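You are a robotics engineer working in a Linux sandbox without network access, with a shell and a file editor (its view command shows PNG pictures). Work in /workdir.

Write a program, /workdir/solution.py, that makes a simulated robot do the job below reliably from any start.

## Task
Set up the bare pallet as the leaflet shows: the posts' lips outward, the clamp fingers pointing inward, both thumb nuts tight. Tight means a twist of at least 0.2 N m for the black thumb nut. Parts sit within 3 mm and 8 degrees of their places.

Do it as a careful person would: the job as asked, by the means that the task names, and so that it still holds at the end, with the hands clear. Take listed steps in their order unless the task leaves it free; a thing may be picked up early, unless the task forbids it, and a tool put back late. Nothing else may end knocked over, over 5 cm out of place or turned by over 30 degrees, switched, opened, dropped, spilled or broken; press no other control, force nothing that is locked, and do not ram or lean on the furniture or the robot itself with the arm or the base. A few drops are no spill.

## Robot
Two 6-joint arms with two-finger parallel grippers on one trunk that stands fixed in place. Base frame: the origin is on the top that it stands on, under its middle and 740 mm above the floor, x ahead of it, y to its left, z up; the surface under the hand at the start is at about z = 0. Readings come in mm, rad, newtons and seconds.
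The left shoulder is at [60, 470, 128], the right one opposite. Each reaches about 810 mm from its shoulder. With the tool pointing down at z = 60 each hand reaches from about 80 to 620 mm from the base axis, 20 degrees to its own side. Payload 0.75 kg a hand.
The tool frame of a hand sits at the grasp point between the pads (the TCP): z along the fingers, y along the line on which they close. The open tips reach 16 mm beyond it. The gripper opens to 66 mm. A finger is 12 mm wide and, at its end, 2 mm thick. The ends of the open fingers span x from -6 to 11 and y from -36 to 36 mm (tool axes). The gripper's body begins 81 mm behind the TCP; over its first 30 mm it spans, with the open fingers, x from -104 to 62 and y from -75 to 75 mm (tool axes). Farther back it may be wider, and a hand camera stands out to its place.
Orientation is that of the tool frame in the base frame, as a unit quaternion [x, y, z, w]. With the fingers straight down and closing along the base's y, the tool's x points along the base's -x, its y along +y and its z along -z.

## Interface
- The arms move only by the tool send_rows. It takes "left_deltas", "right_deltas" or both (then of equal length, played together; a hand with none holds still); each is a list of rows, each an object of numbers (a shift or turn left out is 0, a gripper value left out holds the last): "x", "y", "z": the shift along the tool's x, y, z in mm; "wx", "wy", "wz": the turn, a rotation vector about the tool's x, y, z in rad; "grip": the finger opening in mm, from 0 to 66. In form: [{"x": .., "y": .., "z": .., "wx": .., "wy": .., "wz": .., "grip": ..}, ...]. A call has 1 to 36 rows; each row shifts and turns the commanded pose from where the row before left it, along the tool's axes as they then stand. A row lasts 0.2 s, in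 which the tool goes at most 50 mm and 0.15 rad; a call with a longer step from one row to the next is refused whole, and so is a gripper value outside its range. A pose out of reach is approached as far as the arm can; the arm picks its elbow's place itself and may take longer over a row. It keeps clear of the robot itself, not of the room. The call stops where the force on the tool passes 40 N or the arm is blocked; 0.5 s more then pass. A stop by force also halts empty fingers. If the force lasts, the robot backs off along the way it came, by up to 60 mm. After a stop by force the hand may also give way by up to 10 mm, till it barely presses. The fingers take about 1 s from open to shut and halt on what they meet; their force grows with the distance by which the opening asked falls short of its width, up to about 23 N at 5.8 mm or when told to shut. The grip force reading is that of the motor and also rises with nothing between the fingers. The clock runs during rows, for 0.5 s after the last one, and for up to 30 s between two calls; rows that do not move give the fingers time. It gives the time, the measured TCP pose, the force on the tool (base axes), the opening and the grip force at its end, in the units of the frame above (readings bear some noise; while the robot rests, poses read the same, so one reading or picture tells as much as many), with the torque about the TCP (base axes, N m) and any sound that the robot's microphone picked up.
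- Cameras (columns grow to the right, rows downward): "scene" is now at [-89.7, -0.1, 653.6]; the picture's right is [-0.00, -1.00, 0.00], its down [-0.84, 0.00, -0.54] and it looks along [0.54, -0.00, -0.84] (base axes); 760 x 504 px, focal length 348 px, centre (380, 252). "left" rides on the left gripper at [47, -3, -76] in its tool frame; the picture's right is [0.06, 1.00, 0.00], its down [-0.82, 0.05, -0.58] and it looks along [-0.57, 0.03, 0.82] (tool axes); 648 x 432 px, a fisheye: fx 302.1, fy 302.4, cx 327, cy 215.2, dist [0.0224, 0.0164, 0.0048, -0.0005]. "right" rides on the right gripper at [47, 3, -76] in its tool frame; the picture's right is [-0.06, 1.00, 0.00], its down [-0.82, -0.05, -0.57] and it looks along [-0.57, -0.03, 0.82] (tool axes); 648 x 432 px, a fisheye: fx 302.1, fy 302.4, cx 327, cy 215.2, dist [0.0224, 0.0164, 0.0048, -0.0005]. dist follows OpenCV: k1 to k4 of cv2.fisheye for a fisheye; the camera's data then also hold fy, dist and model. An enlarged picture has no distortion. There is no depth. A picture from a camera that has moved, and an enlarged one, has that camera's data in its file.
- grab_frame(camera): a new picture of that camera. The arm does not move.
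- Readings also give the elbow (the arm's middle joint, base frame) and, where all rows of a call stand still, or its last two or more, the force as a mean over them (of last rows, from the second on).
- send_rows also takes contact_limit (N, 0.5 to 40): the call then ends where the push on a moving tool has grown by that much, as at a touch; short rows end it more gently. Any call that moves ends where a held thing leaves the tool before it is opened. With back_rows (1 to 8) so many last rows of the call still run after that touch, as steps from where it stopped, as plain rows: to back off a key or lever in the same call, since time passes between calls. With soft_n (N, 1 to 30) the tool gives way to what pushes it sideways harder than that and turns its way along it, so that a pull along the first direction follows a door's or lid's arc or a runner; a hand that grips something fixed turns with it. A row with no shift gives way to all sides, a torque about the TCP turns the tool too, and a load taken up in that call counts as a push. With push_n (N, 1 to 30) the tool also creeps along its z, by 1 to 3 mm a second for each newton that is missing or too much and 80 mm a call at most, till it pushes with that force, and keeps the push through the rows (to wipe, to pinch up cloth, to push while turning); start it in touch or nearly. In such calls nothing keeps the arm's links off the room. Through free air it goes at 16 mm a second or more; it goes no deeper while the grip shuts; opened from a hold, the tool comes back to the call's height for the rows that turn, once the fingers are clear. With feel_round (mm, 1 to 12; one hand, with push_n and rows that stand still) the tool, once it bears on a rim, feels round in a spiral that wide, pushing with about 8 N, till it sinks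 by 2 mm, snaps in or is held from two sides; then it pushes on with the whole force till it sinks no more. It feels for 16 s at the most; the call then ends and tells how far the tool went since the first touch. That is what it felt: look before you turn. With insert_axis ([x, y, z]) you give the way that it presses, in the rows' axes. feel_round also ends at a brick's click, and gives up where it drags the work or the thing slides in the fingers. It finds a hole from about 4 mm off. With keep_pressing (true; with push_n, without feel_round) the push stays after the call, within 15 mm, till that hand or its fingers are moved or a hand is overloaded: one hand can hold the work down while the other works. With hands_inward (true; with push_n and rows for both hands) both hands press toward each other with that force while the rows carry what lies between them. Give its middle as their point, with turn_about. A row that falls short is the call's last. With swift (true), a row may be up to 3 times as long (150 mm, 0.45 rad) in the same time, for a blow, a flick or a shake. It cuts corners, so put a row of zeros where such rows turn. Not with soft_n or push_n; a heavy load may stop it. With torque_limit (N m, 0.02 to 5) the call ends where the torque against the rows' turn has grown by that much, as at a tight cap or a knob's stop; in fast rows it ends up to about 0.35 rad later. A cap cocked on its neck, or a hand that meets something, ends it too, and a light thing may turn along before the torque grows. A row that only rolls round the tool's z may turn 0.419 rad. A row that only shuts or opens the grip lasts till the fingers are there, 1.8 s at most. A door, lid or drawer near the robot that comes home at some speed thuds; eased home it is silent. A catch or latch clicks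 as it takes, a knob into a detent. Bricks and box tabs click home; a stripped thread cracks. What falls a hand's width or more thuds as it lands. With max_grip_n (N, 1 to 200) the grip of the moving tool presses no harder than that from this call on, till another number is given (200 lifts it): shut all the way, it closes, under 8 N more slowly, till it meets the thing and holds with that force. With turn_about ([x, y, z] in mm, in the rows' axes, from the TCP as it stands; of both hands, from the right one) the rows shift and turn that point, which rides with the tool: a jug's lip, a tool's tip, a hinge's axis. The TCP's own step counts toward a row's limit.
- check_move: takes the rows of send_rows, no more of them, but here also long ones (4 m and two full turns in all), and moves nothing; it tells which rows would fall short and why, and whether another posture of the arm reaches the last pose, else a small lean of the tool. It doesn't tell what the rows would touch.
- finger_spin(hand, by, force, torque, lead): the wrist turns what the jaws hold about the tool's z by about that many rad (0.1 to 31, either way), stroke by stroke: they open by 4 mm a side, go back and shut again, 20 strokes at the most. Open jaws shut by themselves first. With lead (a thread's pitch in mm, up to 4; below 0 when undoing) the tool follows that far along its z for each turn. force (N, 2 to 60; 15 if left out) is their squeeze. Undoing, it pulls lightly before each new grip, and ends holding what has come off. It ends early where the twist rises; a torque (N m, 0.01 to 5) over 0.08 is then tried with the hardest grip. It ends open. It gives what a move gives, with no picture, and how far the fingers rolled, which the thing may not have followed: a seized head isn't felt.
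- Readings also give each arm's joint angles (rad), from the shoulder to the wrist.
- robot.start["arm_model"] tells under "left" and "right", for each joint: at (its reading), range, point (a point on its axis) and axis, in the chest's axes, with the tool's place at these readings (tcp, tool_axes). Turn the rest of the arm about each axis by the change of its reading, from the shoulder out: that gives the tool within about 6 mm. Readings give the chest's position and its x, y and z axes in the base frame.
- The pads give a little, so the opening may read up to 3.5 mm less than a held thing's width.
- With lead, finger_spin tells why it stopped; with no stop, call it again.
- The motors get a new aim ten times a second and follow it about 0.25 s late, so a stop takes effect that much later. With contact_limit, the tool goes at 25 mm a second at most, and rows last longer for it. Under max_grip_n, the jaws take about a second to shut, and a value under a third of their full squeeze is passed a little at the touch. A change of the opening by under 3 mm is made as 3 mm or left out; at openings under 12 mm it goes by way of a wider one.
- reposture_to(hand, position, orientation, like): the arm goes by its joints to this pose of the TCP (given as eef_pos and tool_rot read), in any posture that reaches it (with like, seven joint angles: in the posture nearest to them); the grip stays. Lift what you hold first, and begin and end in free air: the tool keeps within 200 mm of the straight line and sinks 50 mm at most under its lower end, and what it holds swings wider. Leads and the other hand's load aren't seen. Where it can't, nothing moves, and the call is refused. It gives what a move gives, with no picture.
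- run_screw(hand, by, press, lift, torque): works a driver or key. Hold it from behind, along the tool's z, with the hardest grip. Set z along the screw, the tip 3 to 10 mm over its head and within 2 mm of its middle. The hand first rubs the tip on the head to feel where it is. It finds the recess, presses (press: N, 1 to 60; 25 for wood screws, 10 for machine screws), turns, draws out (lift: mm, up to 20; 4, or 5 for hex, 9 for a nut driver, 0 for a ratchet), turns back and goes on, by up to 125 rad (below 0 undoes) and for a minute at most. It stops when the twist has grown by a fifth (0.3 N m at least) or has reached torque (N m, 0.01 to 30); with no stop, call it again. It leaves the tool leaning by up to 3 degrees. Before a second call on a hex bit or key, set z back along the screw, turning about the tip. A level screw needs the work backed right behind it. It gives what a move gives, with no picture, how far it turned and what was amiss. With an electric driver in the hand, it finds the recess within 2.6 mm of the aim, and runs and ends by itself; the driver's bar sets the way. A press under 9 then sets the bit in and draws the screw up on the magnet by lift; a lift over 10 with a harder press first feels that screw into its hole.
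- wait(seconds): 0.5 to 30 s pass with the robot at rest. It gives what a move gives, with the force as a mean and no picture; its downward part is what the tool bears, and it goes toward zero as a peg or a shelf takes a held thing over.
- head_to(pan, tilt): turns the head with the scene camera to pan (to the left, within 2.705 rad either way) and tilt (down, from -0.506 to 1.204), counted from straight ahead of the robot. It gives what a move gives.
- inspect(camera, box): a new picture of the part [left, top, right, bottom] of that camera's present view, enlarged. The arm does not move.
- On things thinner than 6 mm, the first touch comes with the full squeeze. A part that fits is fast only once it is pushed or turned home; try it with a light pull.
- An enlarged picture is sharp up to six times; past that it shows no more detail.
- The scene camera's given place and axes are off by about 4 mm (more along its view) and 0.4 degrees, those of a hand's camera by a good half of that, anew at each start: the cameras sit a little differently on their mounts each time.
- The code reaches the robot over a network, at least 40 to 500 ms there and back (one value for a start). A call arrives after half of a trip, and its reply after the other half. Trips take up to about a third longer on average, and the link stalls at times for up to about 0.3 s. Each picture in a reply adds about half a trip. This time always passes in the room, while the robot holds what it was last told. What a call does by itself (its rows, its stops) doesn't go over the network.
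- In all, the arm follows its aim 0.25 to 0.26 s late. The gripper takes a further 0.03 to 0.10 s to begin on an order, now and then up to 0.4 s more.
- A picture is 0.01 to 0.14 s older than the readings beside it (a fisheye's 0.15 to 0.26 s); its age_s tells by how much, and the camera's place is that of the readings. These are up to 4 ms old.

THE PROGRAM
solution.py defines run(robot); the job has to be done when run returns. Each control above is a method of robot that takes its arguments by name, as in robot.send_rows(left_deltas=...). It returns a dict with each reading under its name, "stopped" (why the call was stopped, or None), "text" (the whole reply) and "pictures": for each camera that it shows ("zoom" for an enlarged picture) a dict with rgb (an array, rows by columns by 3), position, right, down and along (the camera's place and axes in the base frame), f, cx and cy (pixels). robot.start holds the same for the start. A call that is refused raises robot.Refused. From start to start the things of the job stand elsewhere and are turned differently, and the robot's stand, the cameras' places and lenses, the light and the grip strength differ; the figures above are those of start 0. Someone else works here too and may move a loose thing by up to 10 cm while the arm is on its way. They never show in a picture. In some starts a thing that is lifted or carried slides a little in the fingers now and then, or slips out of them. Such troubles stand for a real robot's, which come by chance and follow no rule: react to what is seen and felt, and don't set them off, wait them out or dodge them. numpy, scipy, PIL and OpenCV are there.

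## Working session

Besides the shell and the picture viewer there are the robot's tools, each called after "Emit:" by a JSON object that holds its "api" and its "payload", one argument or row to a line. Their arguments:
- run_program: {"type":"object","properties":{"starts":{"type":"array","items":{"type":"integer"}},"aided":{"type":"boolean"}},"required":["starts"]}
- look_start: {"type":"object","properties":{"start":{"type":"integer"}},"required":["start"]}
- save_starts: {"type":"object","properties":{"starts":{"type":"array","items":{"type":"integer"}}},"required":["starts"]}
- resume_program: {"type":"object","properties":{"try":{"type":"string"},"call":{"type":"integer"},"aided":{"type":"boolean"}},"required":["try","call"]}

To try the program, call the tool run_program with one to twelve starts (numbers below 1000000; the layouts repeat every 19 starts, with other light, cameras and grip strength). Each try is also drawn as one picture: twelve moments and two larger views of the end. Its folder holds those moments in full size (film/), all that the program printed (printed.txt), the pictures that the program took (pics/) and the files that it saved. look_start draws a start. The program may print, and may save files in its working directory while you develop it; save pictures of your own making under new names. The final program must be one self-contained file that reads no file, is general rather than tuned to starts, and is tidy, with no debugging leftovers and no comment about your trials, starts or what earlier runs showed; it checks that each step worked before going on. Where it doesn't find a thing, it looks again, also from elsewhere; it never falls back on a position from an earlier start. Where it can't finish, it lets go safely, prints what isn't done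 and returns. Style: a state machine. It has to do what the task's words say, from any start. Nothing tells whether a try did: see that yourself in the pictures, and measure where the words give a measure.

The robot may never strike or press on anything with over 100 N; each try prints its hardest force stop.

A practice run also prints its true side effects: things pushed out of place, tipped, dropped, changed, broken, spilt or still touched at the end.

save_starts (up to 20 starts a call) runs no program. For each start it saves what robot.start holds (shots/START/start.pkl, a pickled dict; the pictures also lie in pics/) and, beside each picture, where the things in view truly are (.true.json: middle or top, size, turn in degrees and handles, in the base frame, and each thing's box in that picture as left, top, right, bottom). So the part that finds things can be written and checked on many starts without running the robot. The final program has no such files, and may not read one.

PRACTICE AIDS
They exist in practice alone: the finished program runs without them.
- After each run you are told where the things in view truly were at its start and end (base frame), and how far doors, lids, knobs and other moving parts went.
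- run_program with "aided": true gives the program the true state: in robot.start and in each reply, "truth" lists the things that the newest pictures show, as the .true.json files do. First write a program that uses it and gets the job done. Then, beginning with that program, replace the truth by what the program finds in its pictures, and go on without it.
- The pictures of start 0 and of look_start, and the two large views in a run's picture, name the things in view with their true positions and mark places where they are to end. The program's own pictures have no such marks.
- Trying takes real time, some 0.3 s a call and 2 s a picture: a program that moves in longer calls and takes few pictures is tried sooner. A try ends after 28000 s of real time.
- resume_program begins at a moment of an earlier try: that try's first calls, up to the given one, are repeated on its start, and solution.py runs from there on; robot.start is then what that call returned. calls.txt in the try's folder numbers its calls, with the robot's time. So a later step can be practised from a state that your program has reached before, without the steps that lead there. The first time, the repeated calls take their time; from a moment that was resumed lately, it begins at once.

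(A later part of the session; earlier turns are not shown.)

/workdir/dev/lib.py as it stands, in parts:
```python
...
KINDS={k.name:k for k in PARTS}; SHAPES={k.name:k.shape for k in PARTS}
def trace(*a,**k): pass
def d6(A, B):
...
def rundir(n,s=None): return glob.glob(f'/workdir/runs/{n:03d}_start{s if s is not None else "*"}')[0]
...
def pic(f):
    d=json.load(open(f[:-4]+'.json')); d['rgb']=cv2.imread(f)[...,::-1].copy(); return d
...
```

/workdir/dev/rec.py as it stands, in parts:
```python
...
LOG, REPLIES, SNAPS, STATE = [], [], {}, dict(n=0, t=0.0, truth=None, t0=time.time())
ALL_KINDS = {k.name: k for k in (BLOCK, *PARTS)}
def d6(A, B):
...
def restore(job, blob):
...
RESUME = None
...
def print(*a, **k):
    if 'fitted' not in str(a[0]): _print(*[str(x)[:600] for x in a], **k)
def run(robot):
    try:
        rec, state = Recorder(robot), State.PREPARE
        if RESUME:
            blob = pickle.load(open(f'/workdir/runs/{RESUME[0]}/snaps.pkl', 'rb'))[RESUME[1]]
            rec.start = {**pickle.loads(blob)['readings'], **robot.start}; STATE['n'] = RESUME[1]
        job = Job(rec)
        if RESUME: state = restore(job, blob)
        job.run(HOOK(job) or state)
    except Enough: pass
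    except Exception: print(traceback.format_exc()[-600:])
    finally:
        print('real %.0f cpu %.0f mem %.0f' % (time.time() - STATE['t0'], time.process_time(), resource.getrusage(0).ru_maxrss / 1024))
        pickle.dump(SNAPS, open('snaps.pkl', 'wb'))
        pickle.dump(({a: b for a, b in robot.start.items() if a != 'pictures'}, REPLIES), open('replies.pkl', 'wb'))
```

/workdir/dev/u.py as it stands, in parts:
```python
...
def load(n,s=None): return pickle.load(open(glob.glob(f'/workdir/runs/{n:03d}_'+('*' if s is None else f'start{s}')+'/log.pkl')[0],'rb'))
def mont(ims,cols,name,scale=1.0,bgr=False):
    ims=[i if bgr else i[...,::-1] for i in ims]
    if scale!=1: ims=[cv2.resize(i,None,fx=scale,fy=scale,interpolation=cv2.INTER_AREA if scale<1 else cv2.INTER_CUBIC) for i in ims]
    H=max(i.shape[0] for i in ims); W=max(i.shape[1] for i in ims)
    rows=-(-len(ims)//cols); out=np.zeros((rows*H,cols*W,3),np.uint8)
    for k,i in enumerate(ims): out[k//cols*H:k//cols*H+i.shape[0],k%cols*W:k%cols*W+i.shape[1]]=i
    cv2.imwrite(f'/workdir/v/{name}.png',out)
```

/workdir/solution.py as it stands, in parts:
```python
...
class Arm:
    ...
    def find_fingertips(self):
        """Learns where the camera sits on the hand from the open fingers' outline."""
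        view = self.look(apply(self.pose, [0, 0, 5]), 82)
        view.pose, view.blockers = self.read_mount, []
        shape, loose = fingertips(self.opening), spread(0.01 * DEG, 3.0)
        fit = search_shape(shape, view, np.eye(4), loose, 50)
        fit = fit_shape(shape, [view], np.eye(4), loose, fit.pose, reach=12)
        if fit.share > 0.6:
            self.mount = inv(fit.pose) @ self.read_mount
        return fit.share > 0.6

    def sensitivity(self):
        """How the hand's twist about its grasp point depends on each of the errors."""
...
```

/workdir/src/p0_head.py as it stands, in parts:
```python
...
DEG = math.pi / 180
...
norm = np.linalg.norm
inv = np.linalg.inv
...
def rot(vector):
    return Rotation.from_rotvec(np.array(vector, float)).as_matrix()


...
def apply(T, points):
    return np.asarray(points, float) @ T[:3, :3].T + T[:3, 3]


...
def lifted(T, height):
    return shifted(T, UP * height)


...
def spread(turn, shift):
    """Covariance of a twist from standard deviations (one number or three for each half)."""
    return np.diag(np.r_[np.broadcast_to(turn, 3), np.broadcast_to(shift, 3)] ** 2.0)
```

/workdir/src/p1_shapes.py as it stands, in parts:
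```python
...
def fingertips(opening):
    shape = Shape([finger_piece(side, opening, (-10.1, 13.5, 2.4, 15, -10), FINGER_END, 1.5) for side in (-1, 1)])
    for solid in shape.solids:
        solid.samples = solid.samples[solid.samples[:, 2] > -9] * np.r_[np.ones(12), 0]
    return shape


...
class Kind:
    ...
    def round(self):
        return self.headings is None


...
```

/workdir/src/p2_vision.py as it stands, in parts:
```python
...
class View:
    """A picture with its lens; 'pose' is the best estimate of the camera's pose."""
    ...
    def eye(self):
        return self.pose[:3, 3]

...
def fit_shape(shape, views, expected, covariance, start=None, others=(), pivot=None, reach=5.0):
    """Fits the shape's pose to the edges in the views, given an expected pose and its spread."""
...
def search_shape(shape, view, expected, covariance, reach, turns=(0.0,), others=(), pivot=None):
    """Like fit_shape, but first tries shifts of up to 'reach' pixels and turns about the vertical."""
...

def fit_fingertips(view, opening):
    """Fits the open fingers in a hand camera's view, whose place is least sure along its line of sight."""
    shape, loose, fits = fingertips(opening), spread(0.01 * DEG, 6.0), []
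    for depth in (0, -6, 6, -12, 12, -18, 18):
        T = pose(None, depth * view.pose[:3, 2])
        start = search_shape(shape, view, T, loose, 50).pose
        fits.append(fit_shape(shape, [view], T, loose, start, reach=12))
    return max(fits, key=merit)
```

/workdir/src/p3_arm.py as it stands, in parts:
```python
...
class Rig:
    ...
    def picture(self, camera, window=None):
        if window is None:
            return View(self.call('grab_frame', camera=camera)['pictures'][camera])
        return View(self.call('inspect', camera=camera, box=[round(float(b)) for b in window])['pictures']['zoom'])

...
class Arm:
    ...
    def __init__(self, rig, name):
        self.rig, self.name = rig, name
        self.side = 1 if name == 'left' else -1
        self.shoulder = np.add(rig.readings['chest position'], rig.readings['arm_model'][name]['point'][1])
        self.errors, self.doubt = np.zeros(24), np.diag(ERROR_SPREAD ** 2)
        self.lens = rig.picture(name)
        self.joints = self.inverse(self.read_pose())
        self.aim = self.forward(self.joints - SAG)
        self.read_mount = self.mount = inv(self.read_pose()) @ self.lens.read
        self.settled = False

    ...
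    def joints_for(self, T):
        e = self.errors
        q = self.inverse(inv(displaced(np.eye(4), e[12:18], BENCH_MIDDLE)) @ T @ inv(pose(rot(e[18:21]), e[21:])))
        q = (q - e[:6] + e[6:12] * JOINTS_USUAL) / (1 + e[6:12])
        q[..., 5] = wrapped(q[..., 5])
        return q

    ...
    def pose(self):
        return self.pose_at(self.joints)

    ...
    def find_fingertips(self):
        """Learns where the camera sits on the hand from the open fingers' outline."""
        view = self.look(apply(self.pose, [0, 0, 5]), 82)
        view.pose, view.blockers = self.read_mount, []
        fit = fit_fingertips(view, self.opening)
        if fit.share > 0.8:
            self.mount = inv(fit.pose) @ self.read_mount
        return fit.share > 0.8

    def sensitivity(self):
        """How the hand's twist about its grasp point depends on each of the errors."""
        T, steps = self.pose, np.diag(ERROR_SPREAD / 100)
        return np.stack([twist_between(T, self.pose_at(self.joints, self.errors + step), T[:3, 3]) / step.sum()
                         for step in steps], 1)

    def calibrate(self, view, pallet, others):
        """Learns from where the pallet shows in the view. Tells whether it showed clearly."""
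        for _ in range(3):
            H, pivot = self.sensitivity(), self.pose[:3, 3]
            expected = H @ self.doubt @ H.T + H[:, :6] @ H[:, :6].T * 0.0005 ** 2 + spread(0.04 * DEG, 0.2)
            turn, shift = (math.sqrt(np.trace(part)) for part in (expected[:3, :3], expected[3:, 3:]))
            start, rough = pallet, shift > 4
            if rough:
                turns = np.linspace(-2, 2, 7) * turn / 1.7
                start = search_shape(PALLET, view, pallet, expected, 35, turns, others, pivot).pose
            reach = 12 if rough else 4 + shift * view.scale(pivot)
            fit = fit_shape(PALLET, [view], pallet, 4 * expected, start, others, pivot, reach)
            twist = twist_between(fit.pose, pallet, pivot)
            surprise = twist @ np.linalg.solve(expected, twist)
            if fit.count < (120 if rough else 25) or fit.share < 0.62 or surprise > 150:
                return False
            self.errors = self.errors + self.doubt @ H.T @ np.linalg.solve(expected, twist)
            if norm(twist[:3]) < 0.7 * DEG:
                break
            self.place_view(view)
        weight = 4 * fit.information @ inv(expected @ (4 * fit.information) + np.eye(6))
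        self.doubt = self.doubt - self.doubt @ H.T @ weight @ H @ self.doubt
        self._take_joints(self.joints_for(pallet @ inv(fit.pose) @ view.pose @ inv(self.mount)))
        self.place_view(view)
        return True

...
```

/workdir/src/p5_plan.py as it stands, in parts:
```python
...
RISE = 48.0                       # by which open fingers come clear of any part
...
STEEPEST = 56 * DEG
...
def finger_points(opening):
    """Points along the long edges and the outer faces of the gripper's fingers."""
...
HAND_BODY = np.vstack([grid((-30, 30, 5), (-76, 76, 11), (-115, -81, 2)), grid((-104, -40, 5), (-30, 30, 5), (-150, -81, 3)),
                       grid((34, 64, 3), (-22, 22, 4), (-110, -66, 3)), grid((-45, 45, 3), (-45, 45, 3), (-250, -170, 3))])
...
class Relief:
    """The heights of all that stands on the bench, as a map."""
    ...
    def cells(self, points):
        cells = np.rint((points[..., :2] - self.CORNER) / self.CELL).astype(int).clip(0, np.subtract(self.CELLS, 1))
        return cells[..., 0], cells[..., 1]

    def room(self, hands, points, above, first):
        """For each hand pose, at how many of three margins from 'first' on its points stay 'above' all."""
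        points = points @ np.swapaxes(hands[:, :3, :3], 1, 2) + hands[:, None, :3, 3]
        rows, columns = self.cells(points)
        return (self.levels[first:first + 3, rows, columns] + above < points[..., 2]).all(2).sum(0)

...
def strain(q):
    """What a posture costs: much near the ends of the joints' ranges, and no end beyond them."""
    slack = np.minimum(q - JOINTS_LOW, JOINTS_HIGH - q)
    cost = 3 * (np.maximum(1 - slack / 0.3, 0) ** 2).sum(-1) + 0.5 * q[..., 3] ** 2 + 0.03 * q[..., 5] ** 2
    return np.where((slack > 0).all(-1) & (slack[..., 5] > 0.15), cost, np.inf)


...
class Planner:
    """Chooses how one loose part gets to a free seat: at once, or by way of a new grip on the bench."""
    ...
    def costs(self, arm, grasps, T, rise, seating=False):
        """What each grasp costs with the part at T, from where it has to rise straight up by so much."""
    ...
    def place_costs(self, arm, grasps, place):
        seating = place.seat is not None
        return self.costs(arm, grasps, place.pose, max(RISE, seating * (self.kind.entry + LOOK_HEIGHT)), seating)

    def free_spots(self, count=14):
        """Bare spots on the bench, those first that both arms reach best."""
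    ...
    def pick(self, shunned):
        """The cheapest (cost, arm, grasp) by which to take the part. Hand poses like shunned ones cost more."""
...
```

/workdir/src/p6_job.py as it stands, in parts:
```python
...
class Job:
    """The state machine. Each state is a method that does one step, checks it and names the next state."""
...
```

```bash
cd /workdir; python3 - <<'E'
p='src/p3_arm.py'; s=open(p).read()
old=s[s.index("        fit = fit_fingertips(view, self.opening)"):s.index("    def sensitivity")]
new='''        shape, loose = fingertips(self.opening), spread(0.01 * DEG, 3.0)
        fit = search_shape(shape, view, np.eye(4), loose, 50)
        fit = fit_shape(shape, [view], np.eye(4), loose, fit.pose, reach=12)
        if fit.share > 0.72:
            self.mount = inv(fit.pose) @ self.read_mount
        return fit.share > 0.72

'''
s=s.replace(old,new)
s=s.replace("self.lens = rig.picture(name)","self.lens = View(rig.readings['pictures'][name])")
open(p,'w').write(s)
p='src/p2_vision.py'; s=open(p).read()
s=s[:s.index("def fit_fingertips")].rstrip('\n')+'\n\n'
open(p,'w').write(s)
p='dev/rec.py'; s=open(p).read()
s=s.replace("""rec.start = {**pickle.loads(blob)['readings'], **robot.start}; STATE['n'] = RESUME[1]""","""rec.start = {**pickle.loads(blob)['readings'], **robot.start}; STATE['n'] = RESUME[1]
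            import json
            rec.start['pictures'] = {c: {**json.load(open(f'/workdir/runs/{RESUME[0]}/pics/000_{c}.json')), 'rgb': np.zeros((432, 648, 3), np.uint8)} for c in ('left', 'right')}""")
open(p,'w').write(s)
E
python3 - <<'E'
import pickle,glob
st=pickle.load(open(glob.glob('/workdir/shots/0/start.pkl')[0],'rb')); print(st['pictures'].keys(), {k:(v if k!='rgb' else v.shape) for k,v in st['pictures']['left'].items()})
E
grep -n "nut\|centre\|stroke\|TROUBLE\|tighten" runs/022_start28/trace.txt | tail -90 | cut -c1-170
```

```text
dict_keys(['scene', 'right', 'left']) {'position': array([274. , 144.7, 297.7]), 'right': array([-0.0555,  0.9984,  0.0107]), 'down': array([0.822 , 0.0396, 0.5681]), 'along': array([ 0.5668,  0.0403, -0.8229]), 'f': 302.1, 'cx': 327.0, 'cy': 215.2, 'fy': 302.4, 'dist': array([ 0.0224,  0.0164,  0.0048, -0.0005]), 'model': 'fisheye', 'age_s': 0.202, 'rgb': (432, 648, 3)}
594:715 1264 centre [ 0.9 -0.6 10. ]
596:717 1268 centre [-1.5  0.8 -9. ]
598:719 1273 centre [ 1.3 -1.   7.4]
599:719 1273 TROUBLE the hand does not come to rest at the thumb nut
600:719 1273 == RECOVER left thumb nut
601:721 1275 == SURVEY left thumb nut
603:728 1280 == PLAN left thumb nut
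604:728 1280 == REACH_NUT left thumb nut
605:728 1280 nut left [456.   42.9 103. ] lean 1.5
608:732 1294 centre [-0.7 -0.3 -0.6]
609:732 1294 == RUN_DOWN left thumb nut
610:735 1302 stroke [-1.3   0.02 -1.26] -2.69 [-0.2, 0.03, 0.01] [0.3, 0.1, 0.8] 25.7 None
612:739 1310 centre [-1.2 -0.9  0.2]
614:741 1314 centre [-0.5 -0.6 -2.9]
616:743 1318 centre [1.2 1.7 0.9]
618:745 1323 centre [ 0.3 -1.2  1.7]
619:748 1331 stroke [-0.84 -0.22 -2.59] -2.69 [-0.03, 0.14, 0.07] [7.3, -7.1, 0.4] 26.3 None
621:752 1338 centre [ 0.6  0.6 -2. ]
623:754 1343 centre [-1.4  0.  -1.8]
624:757 1350 stroke [-1.79  0.64 -0.34] -2.69 [-0.17, 0.06, 0.05] [-1.0, 1.1, -2.8] 26.5 None
626:761 1358 centre [ 1.2 -2.   4.3]
628:763 1362 centre [-0.6  0.3  8.7]
630:765 1367 centre [-0.7 -0.8 -8.3]
632:767 1371 centre [0.9 1.2 3.2]
634:769 1376 centre [-0.6 -0.6  0.7]
635:772 1384 stroke [-1.25  0.16  3.47] -2.69 [0.02, 0.27, 0.03] [2.4, -1.8, 7.0] 26.3 None
637:776 1391 centre [-0.3 -1.5  5.8]
639:778 1396 centre [-0.6  0.7 -7.3]
641:780 1400 centre [ 1.8 -0.7  2.8]
643:782 1404 centre [-0.1 -1.   2.7]
645:784 1408 centre [-1.3  1.8 -7.4]
646:784 1408 TROUBLE the hand does not come to rest at the thumb nut
647:784 1408 == RECOVER left thumb nut
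648:786 1411 == SURVEY left thumb nut
650:793 1416 == PLAN left thumb nut
651:793 1416 == REACH_NUT left thumb nut
652:793 1416 nut left [456.  43. 103.] lean 1.5
655:797 1430 centre [ 1.1 -1.2  5.8]
657:799 1435 centre [-0.4  1.  -6.9]
659:801 1439 centre [-1.6 -1.3 -2.2]
661:803 1444 centre [ 0.5 -0.3 -3. ]
663:805 1448 centre [ 1.2 -0.1 13.1]
664:805 1448 TROUBLE the hand does not come to rest at the thumb nut
665:805 1448 == RECOVER left thumb nut
666:807 1450 == SURVEY left thumb nut
668:814 1456 == PLAN left thumb nut
669:814 1456 == REACH_NUT left thumb nut
670:814 1456 nut left [456.  43. 103.] lean 1.5
673:818 1469 centre [-1.2  0.9 -4.2]
675:820 1474 centre [ 0.8 -1.9  9.5]
677:822 1478 centre [-0.8  0.9 -7.9]
679:824 1483 centre [ 2.4  0.4 13.7]
681:826 1487 centre [-1.6 -0.1 -3.5]
682:826 1487 TROUBLE the hand does not come to rest at the thumb nut
683:826 1487 == RECOVER left thumb nut
684:828 1490 == SURVEY left thumb nut
686:835 1495 == PLAN left thumb nut
687:835 1495 == REACH_NUT left thumb nut
688:835 1495 nut left [456.  43. 103.] lean 1.5
691:839 1509 centre [ 0.8  0.2 -1.1]
692:839 1509 == RUN_DOWN left thumb nut
693:842 1517 stroke [-1.22 -0.14 -4.76] -2.68 [-0.2, 0.09, 0.02] [4.8, -4.3, -0.2] 25.7 None
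695:846 1525 centre [-2.3  0.5 -6.2]
697:848 1529 centre [ 0.9 -1.2 -0.8]
699:850 1534 centre [0.5 0.3 5.5]
701:852 1538 centre [-0.8 -0.8 -3.5]
703:854 1542 centre [1.2 0.1 7.4]
704:854 1542 TROUBLE the hand does not come to rest at the thumb nut
705:854 1542 == RECOVER left thumb nut
706:856 1545 == SURVEY left thumb nut
708:863 1550 == PLAN left thumb nut
709:863 1550 == REACH_NUT left thumb nut
710:863 1550 nut left [456.  43. 103.] lean 1.5
713:867 1564 centre [0.5 0.2 1.2]
714:867 1564 == RUN_DOWN left thumb nut
715:870 1572 stroke [-0.36 -0.62  0.37] -2.69 [-0.07, 0.14, 0.03] [4.6, -4.9, 2.2] 25.7 None
716:874 1582 stroke [ 0.24 -0.84  4.69] -2.68 [-0.15, 0.16, 0.08] [3.6, -5.0, 7.2] 26.3 None
717:878 1588 stroke [-0.41 -0.12  0.67] 2.37 [0.05, -0.08, -0.23] [2.0, -2.6, -0.5] 26.5 stopped in row 3 (left hand): the torque grew by the amount 
719:882 1596 centre [-1.6  0.3  8.5]
721:884 1600 centre [ 0.4 -1.6 -3.2]
723:886 1604 centre [-0.2  0.8 -4.3]
725:888 1609 centre [ 0.8  0.  -0.8]
727:889 1609 nut height 0.3
728:889 1609 == TIGHTEN left thumb nut
729:907 1630 tighten 0.00 [0.   0.23 0.25 0.33 0.35 0.37 0.32 0.31 0.28 0.27 0.08] 26.0 31.3
730:910 1634 == SURVEY left thumb nut
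732:917 1639 == PLAN left thumb nut
733:917 1639 == VERIFY left thumb nut
740:923 1639 verify thumb nut 0.81
741:923 1639 verify thumb nut 0.86
```

```bash
cd /workdir; cat > dev/f3.py <<'E'
exec(open('/workdir/dev/lib.py').read())
import sys
d=rundir(int(sys.argv[1]),int(sys.argv[2])); a,b=int(sys.argv[3]),int(sys.argv[4]); side=sys.argv[5]
st,R=pickle.load(open(d+'/replies.pkl','rb'))
np.set_printoptions(precision=1)
last=None
for i in range(a-1,b):
    name,k,r=R[i]
    if name!='send_rows': 
        if name not in('grab_frame','inspect'): print(i+1,name)
        continue
    rows=k.get(side+'_deltas'); 
    if rows is None: continue
    T=np.eye(4)
    for row in rows: T=T@pose(rot([row.get(c,0) for c in('wx','wy','wz')]),[row.get(c,0) for c in 'xyz'])
    P=pose(Rotation.from_quat(r[side+'_tool_rot']).as_matrix(),r[side+'_eef_pos'])
    q=np.array(r[side+'_joint angles'])[[0,1,3,4,5,6]]
    print(i+1,len(rows),'cmd',P[:3,:3]@T[:3,3],'moved',None if last is None else P[:3,3]-last[0][:3,3],'dq',None if last is None else (q-last[1])*1000,'q',np.round(q,2).tolist(), r['text'][:0], [l[:150] for l in r['text'].split('\n') if 'short' in l or 'reach' in l])
    last=(P,q)
E
python3 dev/f3.py 22 28 650 700 left
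```

```text
667 reposture_to
677 36 cmd [-572.1  -34.  -143.2] moved None dq None q [1.37, 0.66, 1.06, -0.02, 1.2, 0.16]  []
678 9 cmd [-4.7 -2.  -5.5] moved [-3.   0.2 -1.1] dq [ 3. -2.  7.  2. -3.  7.] q [1.38, 0.66, 1.07, -0.02, 1.2, 0.16]  []
680 23 cmd [ -0.7  -6.8 -66.2] moved [  1.2  -7.5 -61.9] dq [  -8.   79.   70.   33. -164.  -54.] q [1.37, 0.74, 1.14, 0.01, 1.04, 0.11]  []
682 18 cmd [-0.2  1.6 -4.7] moved [-0.8  3.3 -7.3] dq [  3.   0.  26. -12. -19.  12.] q [1.37, 0.74, 1.16, 0.0, 1.02, 0.12]  []
684 18 cmd [ 0.4 -1.7  2.6] moved [ 1.  -3.6  2.2] dq [  2.   3. -14. -11.   0.  11.] q [1.37, 0.74, 1.15, -0.01, 1.02, 0.13]  []
686 1 cmd [0. 0. 0.] moved [0.1 1.8 0.4] dq [ 0.  0. -1. -1. 10.  0.] q [1.37, 0.74, 1.15, -0.01, 1.03, 0.13]  []
687 10 cmd [ 1.  -1.5 57.4] moved [-0.1  0.9 46. ] dq [  0. -42. -84.   0. 140.   0.] q [1.37, 0.7, 1.06, -0.01, 1.17, 0.13]  []
689 33 cmd [159.4 266.7  56.7] moved [274.5 140.8  66.1] dq [-545.  -42. -145.    7.  172.    8.] q [0.83, 0.66, 0.92, -0.0, 1.34, 0.14]  []
692 11 cmd [ -0.4  -2.7 -19.8] moved [ 2.7 -1.4 -8.7] dq [  4.   0.  30. -18. -47.   4.] q [0.83, 0.66, 0.95, -0.02, 1.29, 0.14]  []
695 11 cmd [-1.1  0.4 -5.5] moved [-2.7  0.2 -8.4] dq [  0.   2.  26.  14. -15.   0.] q [0.83, 0.66, 0.97, -0.01, 1.28, 0.14]  []
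698 11 cmd [2.2 0.3 2.3] moved [2.8 0.7 2.3] dq [  2.   0.  -9. -19.   1.   0.] q [0.83, 0.66, 0.96, -0.03, 1.28, 0.14]  []
```

```bash
cd /workdir; python3 dev/f3.py 22 28 794 850 left
```

```text
794 36 cmd [-222.3 -363.2  -84.7] moved None dq None q [0.82, 0.8, 0.66, 0.0, 1.69, 0.09]  []
796 21 cmd [ 14.3 -15.9 -22.1] moved [ 15.  -16.5 -16.7] dq [   2.  130. -194.   -2.   33.   -1.] q [0.83, 0.94, 0.46, 0.0, 1.72, 0.09]  []
798 18 cmd [-1.2  1.3 -5.7] moved [ -1.4   2.2 -12.9] dq [ -2.  -6.  58.   3. -31.  -4.] q [0.82, 0.93, 0.52, 0.0, 1.69, 0.09]  []
800 18 cmd [ 0.4 -1.   6.9] moved [-1.1 -2.3  4.8] dq [  3.   8. -33.  -1.  21.   7.] q [0.83, 0.94, 0.49, 0.0, 1.71, 0.1]  []
802 18 cmd [1.6 1.3 2.2] moved [ 2.   0.9 -0.7] dq [ -3.  -3.  12.   0. -11.  -3.] q [0.82, 0.93, 0.5, 0.0, 1.7, 0.09]  []
804 18 cmd [-0.6  0.4  3. ] moved [ 0.6  0.2 16. ] dq [  0. -12. -30.   0.  21.  -4.] q [0.82, 0.92, 0.47, 0.0, 1.72, 0.09]  []
806 reposture_to
807 5 cmd [ 0.1 -0.  10.6] moved [-1.1  1.5  2.1] dq [  0.  31. -71.   0.  58.   0.] q [0.82, 0.95, 0.4, 0.0, 1.78, 0.09]  []
808 23 cmd [-394.5  195.9  109.5] moved [-126.7  422.7  102. ] dq [ -838. -1262.  1518.     7.  -239.   -16.] q [-0.01, -0.31, 1.92, 0.01, 1.54, 0.07]  []
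815 36 cmd [-222.6 -363.   -84.4] moved [ 113.  -410.6  -95.7] dq [  840.  1115. -1258.    -9.   138.    23.] q [0.83, 0.81, 0.66, 0.0, 1.68, 0.1]  []
817 21 cmd [ 13.4 -13.6 -21.8] moved [ 12.4 -12.5 -25.8] dq [   0.  133. -168.    2.   36.  -10.] q [0.83, 0.94, 0.49, 0.0, 1.72, 0.09]  []
819 18 cmd [ 1.1 -0.8  4.2] moved [ 2.1 -2.8 13.9] dq [  0. -14. -19.   1.   0.  10.] q [0.83, 0.92, 0.47, 0.0, 1.72, 0.1]  []
821 19 cmd [-1.   2.1 -9.4] moved [ -1.4   2.7 -17.6] dq [ -2.   9.  44.  -3. -19.  -3.] q [0.82, 0.93, 0.52, 0.0, 1.7, 0.09]  []
823 19 cmd [ 0.7 -0.8  7.9] moved [ 3.  -0.4 21.7] dq [ -2.   0. -75.  -2.  44.  -7.] q [0.82, 0.93, 0.44, -0.0, 1.74, 0.09]  []
825 19 cmd [ -2.7  -0.3 -13.6] moved [ -3.9  -0.6 -17.3] dq [  4. -19.  96.   9. -61.  12.] q [0.83, 0.92, 0.54, 0.01, 1.68, 0.1]  []
827 reposture_to
828 7 cmd [ 0.1 -0.1 25. ] moved [-2.1  1.9 15.9] dq [   0.   48. -147.    0.  120.    0.] q [0.83, 0.96, 0.39, 0.01, 1.8, 0.1]  []
829 23 cmd [-393.   198.8  108.9] moved [-123.3  420.5  106. ] dq [ -829. -1270.  1522.    -5.  -251.   -12.] q [-0.0, -0.31, 1.91, 0.0, 1.55, 0.09]  []
836 36 cmd [-221.9 -363.6  -84.3] moved [ 113.2 -407.7  -94. ] dq [  829.  1115. -1265.    -2.   143.    10.] q [0.83, 0.81, 0.65, 0.0, 1.69, 0.1]  []
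838 21 cmd [ 13.9 -14.9 -23.8] moved [ 14.3 -14.3 -25.5] dq [  -2.  129. -163.   -2.   21.   -9.] q [0.82, 0.94, 0.48, -0.0, 1.71, 0.09]  []
840 8 cmd [0. 0. 0.] moved [ 0.  -0.6 -1.9] dq [   0.    0.    7.    4.   -9. 2611.] q [0.82, 0.94, 0.49, 0.0, 1.7, 2.7]  []
841 1 cmd [0. 0. 0.] moved [ 0.  -0.1 -0.5] dq [ 0.  0.  4.  0. -2.  0.] q [0.82, 0.94, 0.5, 0.0, 1.7, 2.7]  []
842 19 cmd [0. 0. 0.] moved [ 0.1 -0.1 -0.6] dq [    0.    -8.    19.     0.   -14. -5381.] q [0.82, 0.93, 0.52, 0.0, 1.69, -2.68]  []
843 1 cmd [0. 0. 0.] moved [-0.4  1.6 -1.6] dq [  0.  -2.   7.  -4.   0. -10.] q [0.82, 0.93, 0.52, -0.0, 1.69, -2.69]  []
844 8 cmd [0. 0. 0.] moved [ 0.3 -0.5  8.3] dq [   0.    2.  -32.    2.   23. 2686.] q [0.82, 0.93, 0.49, 0.0, 1.71, -0.01]  []
845 20 cmd [-0.8 -0.3  1.1] moved [-2.9  0.  -8.6] dq [  2.  -6.  39.   3. -19. 103.] q [0.83, 0.92, 0.53, 0.0, 1.69, 0.1]  []
847 18 cmd [ 2.2 -0.4  6.1] moved [ 3.1 -1.7  5.5] dq [ -2.  12. -40.   0.  12.  -5.] q [0.82, 0.94, 0.49, 0.0, 1.7, 0.09]  []
849 18 cmd [-0.9  1.3  0.8] moved [-0.3  1.6  6.1] dq [ 0. -6. -6. -1. 14. -4.] q [0.82, 0.93, 0.48, 0.0, 1.72, 0.09]  []
```

```bash
cd /workdir; cat > dev/f4.py <<'E'
exec(open('/workdir/dev/lib.py').read())
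import re
rows=[]
for d in sorted(glob.glob('/workdir/runs/02[02]_*')):
    st,R=pickle.load(open(d+'/replies.pkl','rb'))
    side=None
    for l in open(d+'/trace.txt'):
        w=l.split()
        if len(w)<3: continue
        if w[2]=='==': side=w[4]
        if w[2] in('centre','off','align'):
            n=int(w[0]); q=[r[2][side+'_joint angles'] for r in R[:n] if isinstance(r[2],dict) and side+'_joint angles' in r[2]][-1]
            v=np.array(l[l.index('[')+1:l.index(']')].split(),float)
            rows.append((w[2],q[3],q[1],*v[:3]))
for tag in('centre','off','align'):
    A=np.array([r[1:] for r in rows if r[0]==tag]); print(tag)
    for lo,hi in((0,.5),(.5,.56),(.56,.62),(.62,.7),(.7,.8),(.8,1),(1,1.3),(1.3,3)):
        B=A[(A[:,0]>=lo)&(A[:,0]<hi)]
        if len(B): print('  q3 %.2f-%.2f n=%d rms'%(lo,hi,len(B)),np.sqrt((B[:,2:]**2).mean(0)),'mean',B[:,2:].mean(0))
E
python3 dev/f4.py
```

```text
centre
  q3 0.00-0.50 n=50 rms [1.   1.   6.16] mean [ 0.56 -0.24  3.55]
  q3 0.50-0.56 n=46 rms [0.89 0.75 5.12] mean [-0.58  0.02 -3.01]
  q3 0.80-1.00 n=3 rms [0.91 0.18 0.79] mean [-0.3  -0.07 -0.5 ]
  q3 1.00-1.30 n=8 rms [0.6  0.96 0.69] mean [-0.04  0.49 -0.33]
  q3 1.30-3.00 n=2 rms [0.91 0.47 1.53] mean [ 0.1  -0.45 -0.3 ]
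off
  q3 0.56-0.62 n=4 rms [2.8  1.07 4.39] mean [-0.95 -0.55  0.55]
  q3 0.62-0.70 n=4 rms [5.48 1.56 6.25] mean [ 3.12  1.2  -3.88]
  q3 0.70-0.80 n=3 rms [0.67 0.6  1.16] mean [-0.13  0.57  0.07]
  q3 0.80-1.00 n=13 rms [1.34 0.86 2.62] mean [-0.84 -0.02 -0.84]
  q3 1.00-1.30 n=14 rms [1.29 0.43 1.83] mean [ 0.11  0.14 -0.03]
  q3 1.30-3.00 n=54 rms [0.68 0.77 1.06] mean [-0.01  0.14  0.25]
align
  q3 0.00-0.50 n=5 rms [2.9  2.8  2.49] mean [-2.7  -2.76 -1.2 ]
  q3 0.62-0.70 n=16 rms [2.95 2.   5.81] mean [-1.    0.17  1.32]
  q3 0.70-0.80 n=44 rms [1.25 1.21 3.11] mean [-0.44  0.12 -0.25]
  q3 0.80-1.00 n=71 rms [1.3  0.89 3.5 ] mean [-0.45 -0.08  0.43]
  q3 1.00-1.30 n=26 rms [2.13 1.26 1.78] mean [0.17 0.01 0.42]
  q3 1.30-3.00 n=47 rms [0.98 0.91 1.33] mean [-0.27 -0.21  0.6 ]
```

```bash
cd /workdir; python3 - <<'E'
p='src/p3_arm.py'; s=open(p).read()
s=s.replace("if fit.count < (120 if rough else 25) or fit.share < 0.62 or surprise > 150:","if fit.count < (120 if rough else 10) or fit.share < 0.62 or surprise > 150:")
open(p,'w').write(s)
p='src/p5_plan.py'; s=open(p).read()
s=s.replace("""    return np.where((slack > 0).all(-1)""","""    cost += 9 * np.maximum(1 - slack[..., 2] / 0.55, 0) ** 2         # a stretched arm moves coarsely
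    return np.where((slack > 0).all(-1)""")
open(p,'w').write(s)
E
grep -n "no hand" runs/022_*/trace.txt | awk -F: '{print $1,$3}' | cut -c1-100 | sort | uniq | awk '{k=$1; if(c[k]++<2) print}'
cat > dev/off.py <<'E'
exec(open('/workdir/dev/lib.py').read())
_r=open('/workdir/dev/rec.py').read(); exec(_r[_r.index('ALL_KINDS ='):_r.index('def trace')])
class Fake:
    Refused=Exception
def offline(n,s,call):
    d=rundir(n,s); snaps=pickle.load(open(d+'/snaps.pkl','rb')); k=max(k for k in snaps if k<=call); blob=snaps[k]
    r=Fake(); r.start={**pickle.loads(blob)['readings'],'pictures':{c:pic(f'{d}/pics/000_{c}.png') for c in('left','right')}}
    job=Job(r); st=restore(job,blob); return job,st
def topview(bench,name='a',extra=()):
    R=Relief(bench); h=R.heights[100:560,80:680]; im=cv2.applyColorMap(np.clip(h*2.5,0,255).astype('u1'),cv2.COLORMAP_TURBO)
    im=cv2.resize(im[::-1,::-1],None,fx=1.6,fy=1.6); cv2.imwrite(f'/workdir/v/{name}.png',im)
E
```

```text
runs/022_start19/trace.txt 103 151 TROUBLE no hand can get at the rest pad
runs/022_start19/trace.txt 110 156 TROUBLE no hand can get at the rest pad
runs/022_start25/trace.txt 283 526 TROUBLE no hand can get at the short post
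runs/022_start25/trace.txt 290 533 TROUBLE no hand can get at the short post
runs/022_start28/trace.txt 311 531 TROUBLE no hand can get at the short post
```

```bash
cd /workdir; cat > dev/f5.py <<'E'
exec(open('/workdir/dev/off.py').read())
for n,s,c in((22,19,103),(22,25,283),(22,28,311)):
    job,st=offline(n,s,c); b=job.bench; kind=job.step
    print(s,st,kind.name,'wall',b.wall,'pallet',b.pallet[:2,3])
    for t in b.things:
        if t.kind is kind and t.seat is None:
            print(' thing',t.pose[:3,3],'axis',t.pose[:3,2],'x',t.pose[:3,0])
            print('  near',[(o.kind.name,np.round(o.middle-t.middle).tolist()) for o in b.things if o is not t and norm(o.middle-t.middle)<110])
            for gap in(11,5):
                p=Planner(job.rig.arms,b,t,gap)
                for a in job.rig.arms:
                    c=p.costs(a,p.grasps,t.pose,RISE).min(1)
                    hands=(t.pose@p.grasps).reshape(-1,4,4); keep=(-hands[:,2,2]>math.cos(STEEPEST))&(abs(hands[:,2,1])<.4); H=hands[keep]
                    print('  ',gap,a.name,'finite',np.isfinite(c).sum(),'min %.1f'%c.min(),'cands',len(H),'reach',np.isfinite(strain(a.joints_for(H))).sum(),'fingers',(p.relief.room(H,finger_points(p.opening),1.4,0)>0).sum(),'body',(p.relief.room(H,HAND_BODY,9,2)>0).sum(), 'pick %.1f'%p.pick([])[0])
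E
python3 dev/f5.py
```

```text
19 State.PLAN rest pad wall 793.4021429849453 pallet [383.4   48.93]
 thing [168.77 155.96  13.98] axis [-0.16 -0.99 -0.  ] x [-0.  0. -1.]
  near [('block', [30.0, 93.0, -3.0]), ('locating pin', [55.0, 57.0, 24.0])]
   11 left finite 25 min 0.0 cands 180 reach 133 fingers 100 body 74 pick inf
   11 right finite 5 min 1.6 cands 180 reach 32 fingers 100 body 74 pick inf
   5 left finite 25 min 0.0 cands 180 reach 133 fingers 107 body 74 pick inf
   5 right finite 5 min 1.6 cands 180 reach 32 fingers 107 body 74 pick inf
25 State.PLAN short post wall 750.7756188868216 pallet [340.78   2.85]
 thing [498.2  339.39  12.9 ] axis [ 0.9   0.44 -0.01] x [ 0.44 -0.9  -0.02]
  near []
   11 left finite 34 min 0.0 cands 60 reach 55 fingers 60 body 43 pick inf
   11 right finite 0 min inf cands 60 reach 0 fingers 60 body 43 pick inf
   5 left finite 34 min 0.0 cands 60 reach 55 fingers 60 body 43 pick inf
   5 right finite 0 min inf cands 60 reach 0 fingers 60 body 43 pick inf
28 State.PLAN short post wall 811.1222615881184 pallet [396.12  47.25]
 thing [544.06  36.32  15.17] axis [0. 0. 1.] x [ 0.46  0.89 -0.  ]
  near [('locating pin', [-90.0, -49.0, 21.0])]
   11 left finite 0 min inf cands 120 reach 22 fingers 86 body 36 pick inf
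   11 right finite 0 min inf cands 120 reach 14 fingers 86 body 36 pick inf
   5 left finite 0 min inf cands 120 reach 22 fingers 92 body 36 pick inf
   5 right finite 0 min inf cands 120 reach 14 fingers 92 body 36 pick inf
```

```bash
cd /workdir; cat > dev/f6.py <<'E'
exec(open('/workdir/dev/off.py').read())
for n,s,c in((22,19,103),(22,25,283)):
    job,st=offline(n,s,c); b=job.bench; kind=job.step
    for t in b.things:
        if t.kind is kind and t.seat is None:
            p=Planner(job.rig.arms,b,t,11)
            print(s,'spots',np.array(p.free_spots()).tolist(), len(p.stages))
            for a in job.rig.arms:
                C=p.costs(a,p.grasps,t.pose,RISE); c=C.min(1)
                for r in range(len(c)):
                    G=p.grasps[r,0]; tilt=math.acos(-G[2,2])/DEG
                    if tilt>56: continue
                    H=t.pose@p.grasps[r]; k=(-H[:,2,2]).argmax(); h=H[k:k+1]
                    if -h[0,2,2]<math.cos(STEEPEST): continue
                    print(a.name,r,'tilt %.0f'%tilt,'pick %.1f'%c[r],'q',a.joints_for(h)[0],'qup',a.joints_for(lifted(h[0],RISE)),'fing',p.relief.room(h,finger_points(p.opening),1.4,0),'body',p.relief.room(h,HAND_BODY,9,2),
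                      'seat %.1f'%min(p.place_costs(a,p.grasps[r:r+1],x).min() for x in p.seats),'stage %.1f'%min(p.place_costs(a,p.grasps[r:r+1],x).min() for x in p.stages))
E
python3 dev/f6.py
```

```text
19 spots [[120.0, 0.0], [120.0, -60.0], [100.0, 100.0], [120.0, 60.0], [160.0, 120.0], [240.0, 20.0], [100.0, -160.0], [220.0, 100.0], [240.0, -100.0], [260.0, -160.0], [200.0, -240.0], [300.0, -220.0], [100.0, -240.0], [480.0, -220.0]] 14
left 5 tilt 38 pick inf q [ 1.4   0.73  1.43 -0.28  1.85  2.89] qup [ 1.4   0.65  1.4  -0.29  1.95  2.85] fing [3] body [0] seat 3.5 stage 2.4
left 6 tilt 45 pick inf q [ 1.39  0.64  1.52 -0.25  1.72  2.88] qup [ 1.39  0.56  1.48 -0.26  1.83  2.85] fing [3] body [0] seat 3.9 stage 3.5
left 7 tilt 52 pick inf q [ 1.38  0.56  1.61 -0.22  1.58  2.88] qup [ 1.38  0.48  1.57 -0.22  1.7   2.85] fing [3] body [0] seat inf stage inf
left 41 tilt 53 pick inf q [ 1.38  0.58  1.59 -0.22  1.58 -0.26] qup [ 1.38  0.5   1.55 -0.22  1.7  -0.29] fing [3] body [0] seat 5.0 stage 5.0
left 42 tilt 45 pick inf q [ 1.4   0.67  1.49 -0.25  1.72 -0.25] qup [ 1.4   0.58  1.46 -0.25  1.83 -0.28] fing [3] body [0] seat 3.9 stage 3.6
left 43 tilt 38 pick inf q [ 1.41  0.75  1.41 -0.28  1.85 -0.25] qup [ 1.41  0.67  1.39 -0.29  1.95 -0.28] fing [3] body [0] seat 3.6 stage 2.4
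left 53 tilt 38 pick inf q [ 1.41  0.74  1.41 -0.28  1.86  2.88] qup [ 1.41  0.65  1.38 -0.29  1.96  2.85] fing [3] body [0] seat 3.4 stage 2.5
left 54 tilt 45 pick inf q [ 1.39  0.65  1.5  -0.25  1.73  2.88] qup [ 1.39  0.57  1.47 -0.26  1.84  2.85] fing [3] body [0] seat 6.9 stage 3.5
left 55 tilt 52 pick inf q [ 1.38  0.56  1.6  -0.22  1.6   2.87] qup [ 1.38  0.48  1.55 -0.22  1.72  2.85] fing [3] body [0] seat inf stage inf
left 89 tilt 53 pick inf q [ 1.38  0.58  1.57 -0.22  1.6  -0.26] qup [ 1.38  0.5   1.53 -0.22  1.72 -0.29] fing [3] body [0] seat 5.0 stage 4.8
left 90 tilt 45 pick inf q [ 1.4   0.67  1.48 -0.25  1.73 -0.26] qup [ 1.4   0.59  1.45 -0.25  1.84 -0.28] fing [3] body [0] seat 3.9 stage 3.6
left 91 tilt 38 pick inf q [ 1.41  0.76  1.39 -0.28  1.86 -0.26] qup [ 1.41  0.67  1.37 -0.29  1.96 -0.29] fing [3] body [0] seat 3.6 stage 2.3
right 5 tilt 38 pick inf q [ 1.39  0.63  1.63  2.75 -0.01 -2.75] qup [ 1.39  0.53  1.61  0.2   0.04 -0.2 ] fing [3] body [0] seat 2.6 stage 2.3
right 6 tilt 45 pick inf q [ 1.39  0.64  1.53  0.08  0.14 -0.08] qup [ 1.39  0.55  1.5   0.06  0.26 -0.06] fing [3] body [0] seat 3.8 stage 3.3
right 7 tilt 52 pick inf q [ 1.39  0.67  1.41  0.04  0.37 -0.04] qup [ 1.39  0.59  1.36  0.03  0.49 -0.04] fing [3] body [0] seat inf stage inf
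right 41 tilt 53 pick inf q [1.39 0.66 1.43 0.06 0.36 3.08] qup [1.39 0.58 1.39 0.05 0.47 3.09] fing [3] body [0] seat 4.9 stage 4.8
right 42 tilt 45 pick inf q [1.39 0.63 1.55 0.13 0.13 3.01] qup [1.39 0.55 1.52 0.08 0.25 3.06] fing [3] body [0] seat 3.7 stage 3.5
right 43 tilt 38 pick inf q [1.38 0.63 1.65 2.71 0.01 0.43] qup [1.38 0.53 1.63 0.33 0.03 2.8 ] fing [3] body [0] seat 2.6 stage 2.5
right 53 tilt 38 pick inf q [ 1.39  0.62  1.65  2.77 -0.01 -2.77] qup [ 1.39  0.52  1.63  0.2   0.04 -0.2 ] fing [3] body [0] seat 2.6 stage 2.3
right 54 tilt 45 pick inf q [ 1.39  0.62  1.55  0.08  0.14 -0.08] qup [ 1.39  0.54  1.51  0.06  0.26 -0.06] fing [3] body [0] seat 4.6 stage 3.3
right 55 tilt 52 pick inf q [ 1.39  0.65  1.42  0.04  0.37 -0.04] qup [ 1.39  0.58  1.38  0.03  0.49 -0.04] fing [3] body [0] seat 15.2 stage inf
right 89 tilt 53 pick inf q [1.39 0.65 1.44 0.06 0.36 3.08] qup [1.39 0.57 1.4  0.05 0.47 3.09] fing [3] body [0] seat 4.9 stage 4.8
right 90 tilt 45 pick inf q [1.39 0.62 1.57 0.13 0.13 3.01] qup [1.39 0.54 1.53 0.08 0.25 3.06] fing [3] body [0] seat 3.7 stage 3.6
right 91 tilt 38 pick inf q [1.38 0.62 1.66 2.73 0.01 0.41] qup [1.38 0.52 1.64 0.34 0.02 2.8 ] fing [3] body [0] seat 2.6 stage 2.5
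25 spots [[120.0, 80.0], [160.0, 80.0], [200.0, 0.0], [100.0, 120.0], [180.0, -120.0], [160.0, 140.0], [180.0, -60.0], [100.0, -120.0], [100.0, 180.0], [200.0, -180.0], [480.0, 0.0], [100.0, 260.0], [180.0, -260.0], [100.0, -280.0]] 168
left 23 tilt 38 pick inf q [ 0.08  1.36  0.18  0.64  2.38 -2.3 ] qup [ 0.08  1.28  0.18  0.69  2.45 -2.23] fing [3] body [0] seat inf stage 2.3
left 27 tilt 45 pick inf q [ 0.1   1.11  0.61  0.47  2.12 -2.46] qup [ 0.1   1.07  0.53  0.51  2.23 -2.4 ] fing [3] body [1] seat inf stage 3.3
left 31 tilt 52 pick inf q [ 0.12  0.98  0.81  0.39  1.94 -2.5 ] qup [ 0.12  0.94  0.74  0.41  2.06 -2.46] fing [3] body [3] seat inf stage inf
left 165 tilt 53 pick inf q [0.11 1.01 0.77 0.39 1.97 0.64] qup [0.11 0.96 0.7  0.41 2.08 0.68] fing [3] body [3] seat inf stage 4.8
left 169 tilt 45 pick inf q [0.09 1.15 0.55 0.48 2.15 0.69] qup [0.09 1.11 0.47 0.51 2.26 0.75] fing [3] body [0] seat inf stage 3.4
left 173 tilt 38 pick inf q [0.08 1.37 0.18 0.63 2.39 0.84] qup [0.08 1.29 0.18 0.68 2.45 0.9 ] fing [3] body [0] seat inf stage 2.4
left 215 tilt 38 pick inf q [ 0.08  1.36  0.18  0.64  2.39 -2.3 ] qup [ 0.08  1.28  0.18  0.69  2.45 -2.23] fing [3] body [0] seat inf stage 2.3
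left 219 tilt 45 pick inf q [ 0.1   1.13  0.57  0.48  2.15 -2.45] qup [ 0.1   1.1   0.47  0.52  2.26 -2.38] fing [3] body [0] seat inf stage 3.3
left 223 tilt 52 pick inf q [ 0.12  0.99  0.78  0.39  1.96 -2.5 ] qup [ 0.12  0.95  0.71  0.41  2.08 -2.45] fing [3] body [3] seat inf stage inf
left 357 tilt 53 pick inf q [0.11 1.02 0.74 0.39 1.98 0.64] qup [0.11 0.98 0.66 0.41 2.1  0.69] fing [3] body [3] seat inf stage 4.8
left 361 tilt 45 pick inf q [0.09 1.17 0.5  0.48 2.17 0.7 ] qup [0.09 1.15 0.39 0.53 2.3  0.78] fing [3] body [0] seat inf stage 3.4
left 365 tilt 38 pick inf q [0.08 1.37 0.18 0.63 2.39 0.84] qup [0.08 1.29 0.18 0.68 2.45 0.9 ] fing [3] body [0] seat inf stage 2.4
right 23 tilt 38 pick inf q [ 0.95  1.36  0.2   0.66  2.36 -2.38] qup [ 0.95  1.31  0.2   0.68  2.4  -2.34] fing [3] body [0] seat inf stage 2.3
right 27 tilt 45 pick inf q [ 0.96  1.34  0.2   0.55  2.27 -2.43] qup [ 0.96  1.29  0.2   0.57  2.31 -2.4 ] fing [3] body [1] seat inf stage 3.3
right 31 tilt 52 pick inf q [ 0.97  1.32  0.2   0.46  2.18 -2.47] qup [ 0.97  1.27  0.2   0.48  2.23 -2.45] fing [3] body [3] seat inf stage inf
right 165 tilt 53 pick inf q [0.97 1.32 0.2  0.46 2.19 0.66] qup [0.97 1.28 0.2  0.47 2.23 0.69] fing [3] body [3] seat inf stage 4.8
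right 169 tilt 45 pick inf q [0.96 1.34 0.2  0.55 2.28 0.7 ] qup [0.96 1.3  0.2  0.57 2.32 0.73] fing [3] body [0] seat inf stage 3.5
right 173 tilt 38 pick inf q [0.95 1.36 0.2  0.65 2.36 0.76] qup [0.95 1.32 0.2  0.68 2.4  0.79] fing [3] body [0] seat inf stage 2.3
right 215 tilt 38 pick inf q [ 0.95  1.35  0.2   0.66  2.36 -2.38] qup [ 0.95  1.31  0.2   0.68  2.4  -2.34] fing [3] body [0] seat inf stage 2.3
right 219 tilt 45 pick inf q [ 0.96  1.33  0.2   0.55  2.28 -2.43] qup [ 0.96  1.29  0.2   0.57  2.32 -2.4 ] fing [3] body [0] seat inf stage 3.3
right 223 tilt 52 pick inf q [ 0.97  1.32  0.2   0.46  2.19 -2.47] qup [ 0.97  1.27  0.2   0.48  2.23 -2.45] fing [3] body [3] seat inf stage inf
right 357 tilt 53 pick inf q [0.97 1.32 0.2  0.46 2.19 0.66] qup [0.96 1.28 0.2  0.47 2.23 0.69] fing [3] body [3] seat inf stage 4.9
right 361 tilt 45 pick inf q [0.96 1.34 0.2  0.55 2.28 0.7 ] qup [0.96 1.3  0.2  0.57 2.32 0.73] fing [3] body [0] seat inf stage 3.5
right 365 tilt 38 pick inf q [0.95 1.36 0.2  0.65 2.36 0.76] qup [0.95 1.32 0.2  0.68 2.4  0.79] fing [3] body [0] seat inf stage 2.3
```

```bash
cd /workdir; cat > dev/f7.py <<'E'
exec(open('/workdir/dev/off.py').read())
job,st=offline(22,19,103); b=job.bench; kind=job.step
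print([(t.kind.name,np.round(t.middle).tolist()) for t in b.things])
print({k:np.round(v,2).tolist() for k,v in job.rig.readings['arm_model']['left'].items() if k=='range'})
for t in b.things:
    if t.kind is kind and t.seat is None:
        p=Planner(job.rig.arms,b,t,11)
        for r in(7,41,42):
            H=t.pose@p.grasps[r]; h=H[(-H[:,2,2]).argmax()]; P=apply(h,HAND_BODY); lv=p.relief.levels[2][p.relief.cells(P)]; bad=lv+9>=P[:,2]
            print(r,h[:3,3],np.c_[HAND_BODY,P,lv][bad][:6])
topview(b)
E
python3 dev/f7.py
```

```text
[('block', [198.0, 244.0, 11.0]), ('block', [449.0, 304.0, 11.0]), ('tall post', [370.0, 459.0, 37.0]), ('tall post', [562.0, 223.0, 37.0]), ('short post', [200.0, -28.0, 28.0]), ('short post', [186.0, 39.0, 28.0]), ('clamp finger', [182.0, -149.0, 6.0]), ('clamp finger', [403.0, -252.0, 6.0]), ('locating pin', [234.0, 269.0, 38.0]), ('locating pin', [223.0, 208.0, 38.0]), ('thumb nut', [232.0, -311.0, 8.0]), ('thumb nut', [339.0, -287.0, 8.0]), ('spacer sleeve', [146.0, -281.0, 18.0]), ('spacer sleeve', [515.0, -119.0, 18.0]), ('rest pad', [383.0, 104.0, 37.0]), ('rest pad', [168.0, 151.0, 14.0])]
{'range': [[-3.05, 3.05], [-1.82, 1.22], [0.0, 0.0], [0.03, 3.11], [-3.05, 3.05], [-1.83, 2.2], [-3.05, 3.05]]}
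7 [166.36 140.84  23.56] [[ 49.   -22.   -88.   173.54  46.08  63.52  55.87]
 [ 49.   -22.   -66.   175.65  59.31  46.07  42.05]
 [ 64.   -22.   -88.   171.67  34.33  54.39  55.87]
 [ 64.   -22.   -66.   173.77  47.56  36.94  42.05]]
41 [165.36 134.58  18.68] [[-72.    15.   -81.   163.42  27.11  39.09  55.87]
 [-56.    15.   -81.   165.42  39.64  48.84  55.87]
 [-72.    30.   -81.   178.24  24.75  39.09  55.87]
 [-56.    30.   -81.   180.24  37.28  48.83  55.87]]
42 [165.28 134.04  17.51] [[-104.    -30.    -81.    115.05    9.59    1.24    0.  ]
 [-104.    -15.    -81.    129.86    7.23    1.24    0.  ]
 [-104.      0.    -81.    144.68    4.86    1.23    0.  ]
 [-104.     15.    -81.    159.49    2.5     1.23    0.  ]
 [ -72.     15.    -81.    163.06   24.84   23.86   55.87]
 [ -56.     15.    -81.    164.84   36.01   35.17   55.87]]
```

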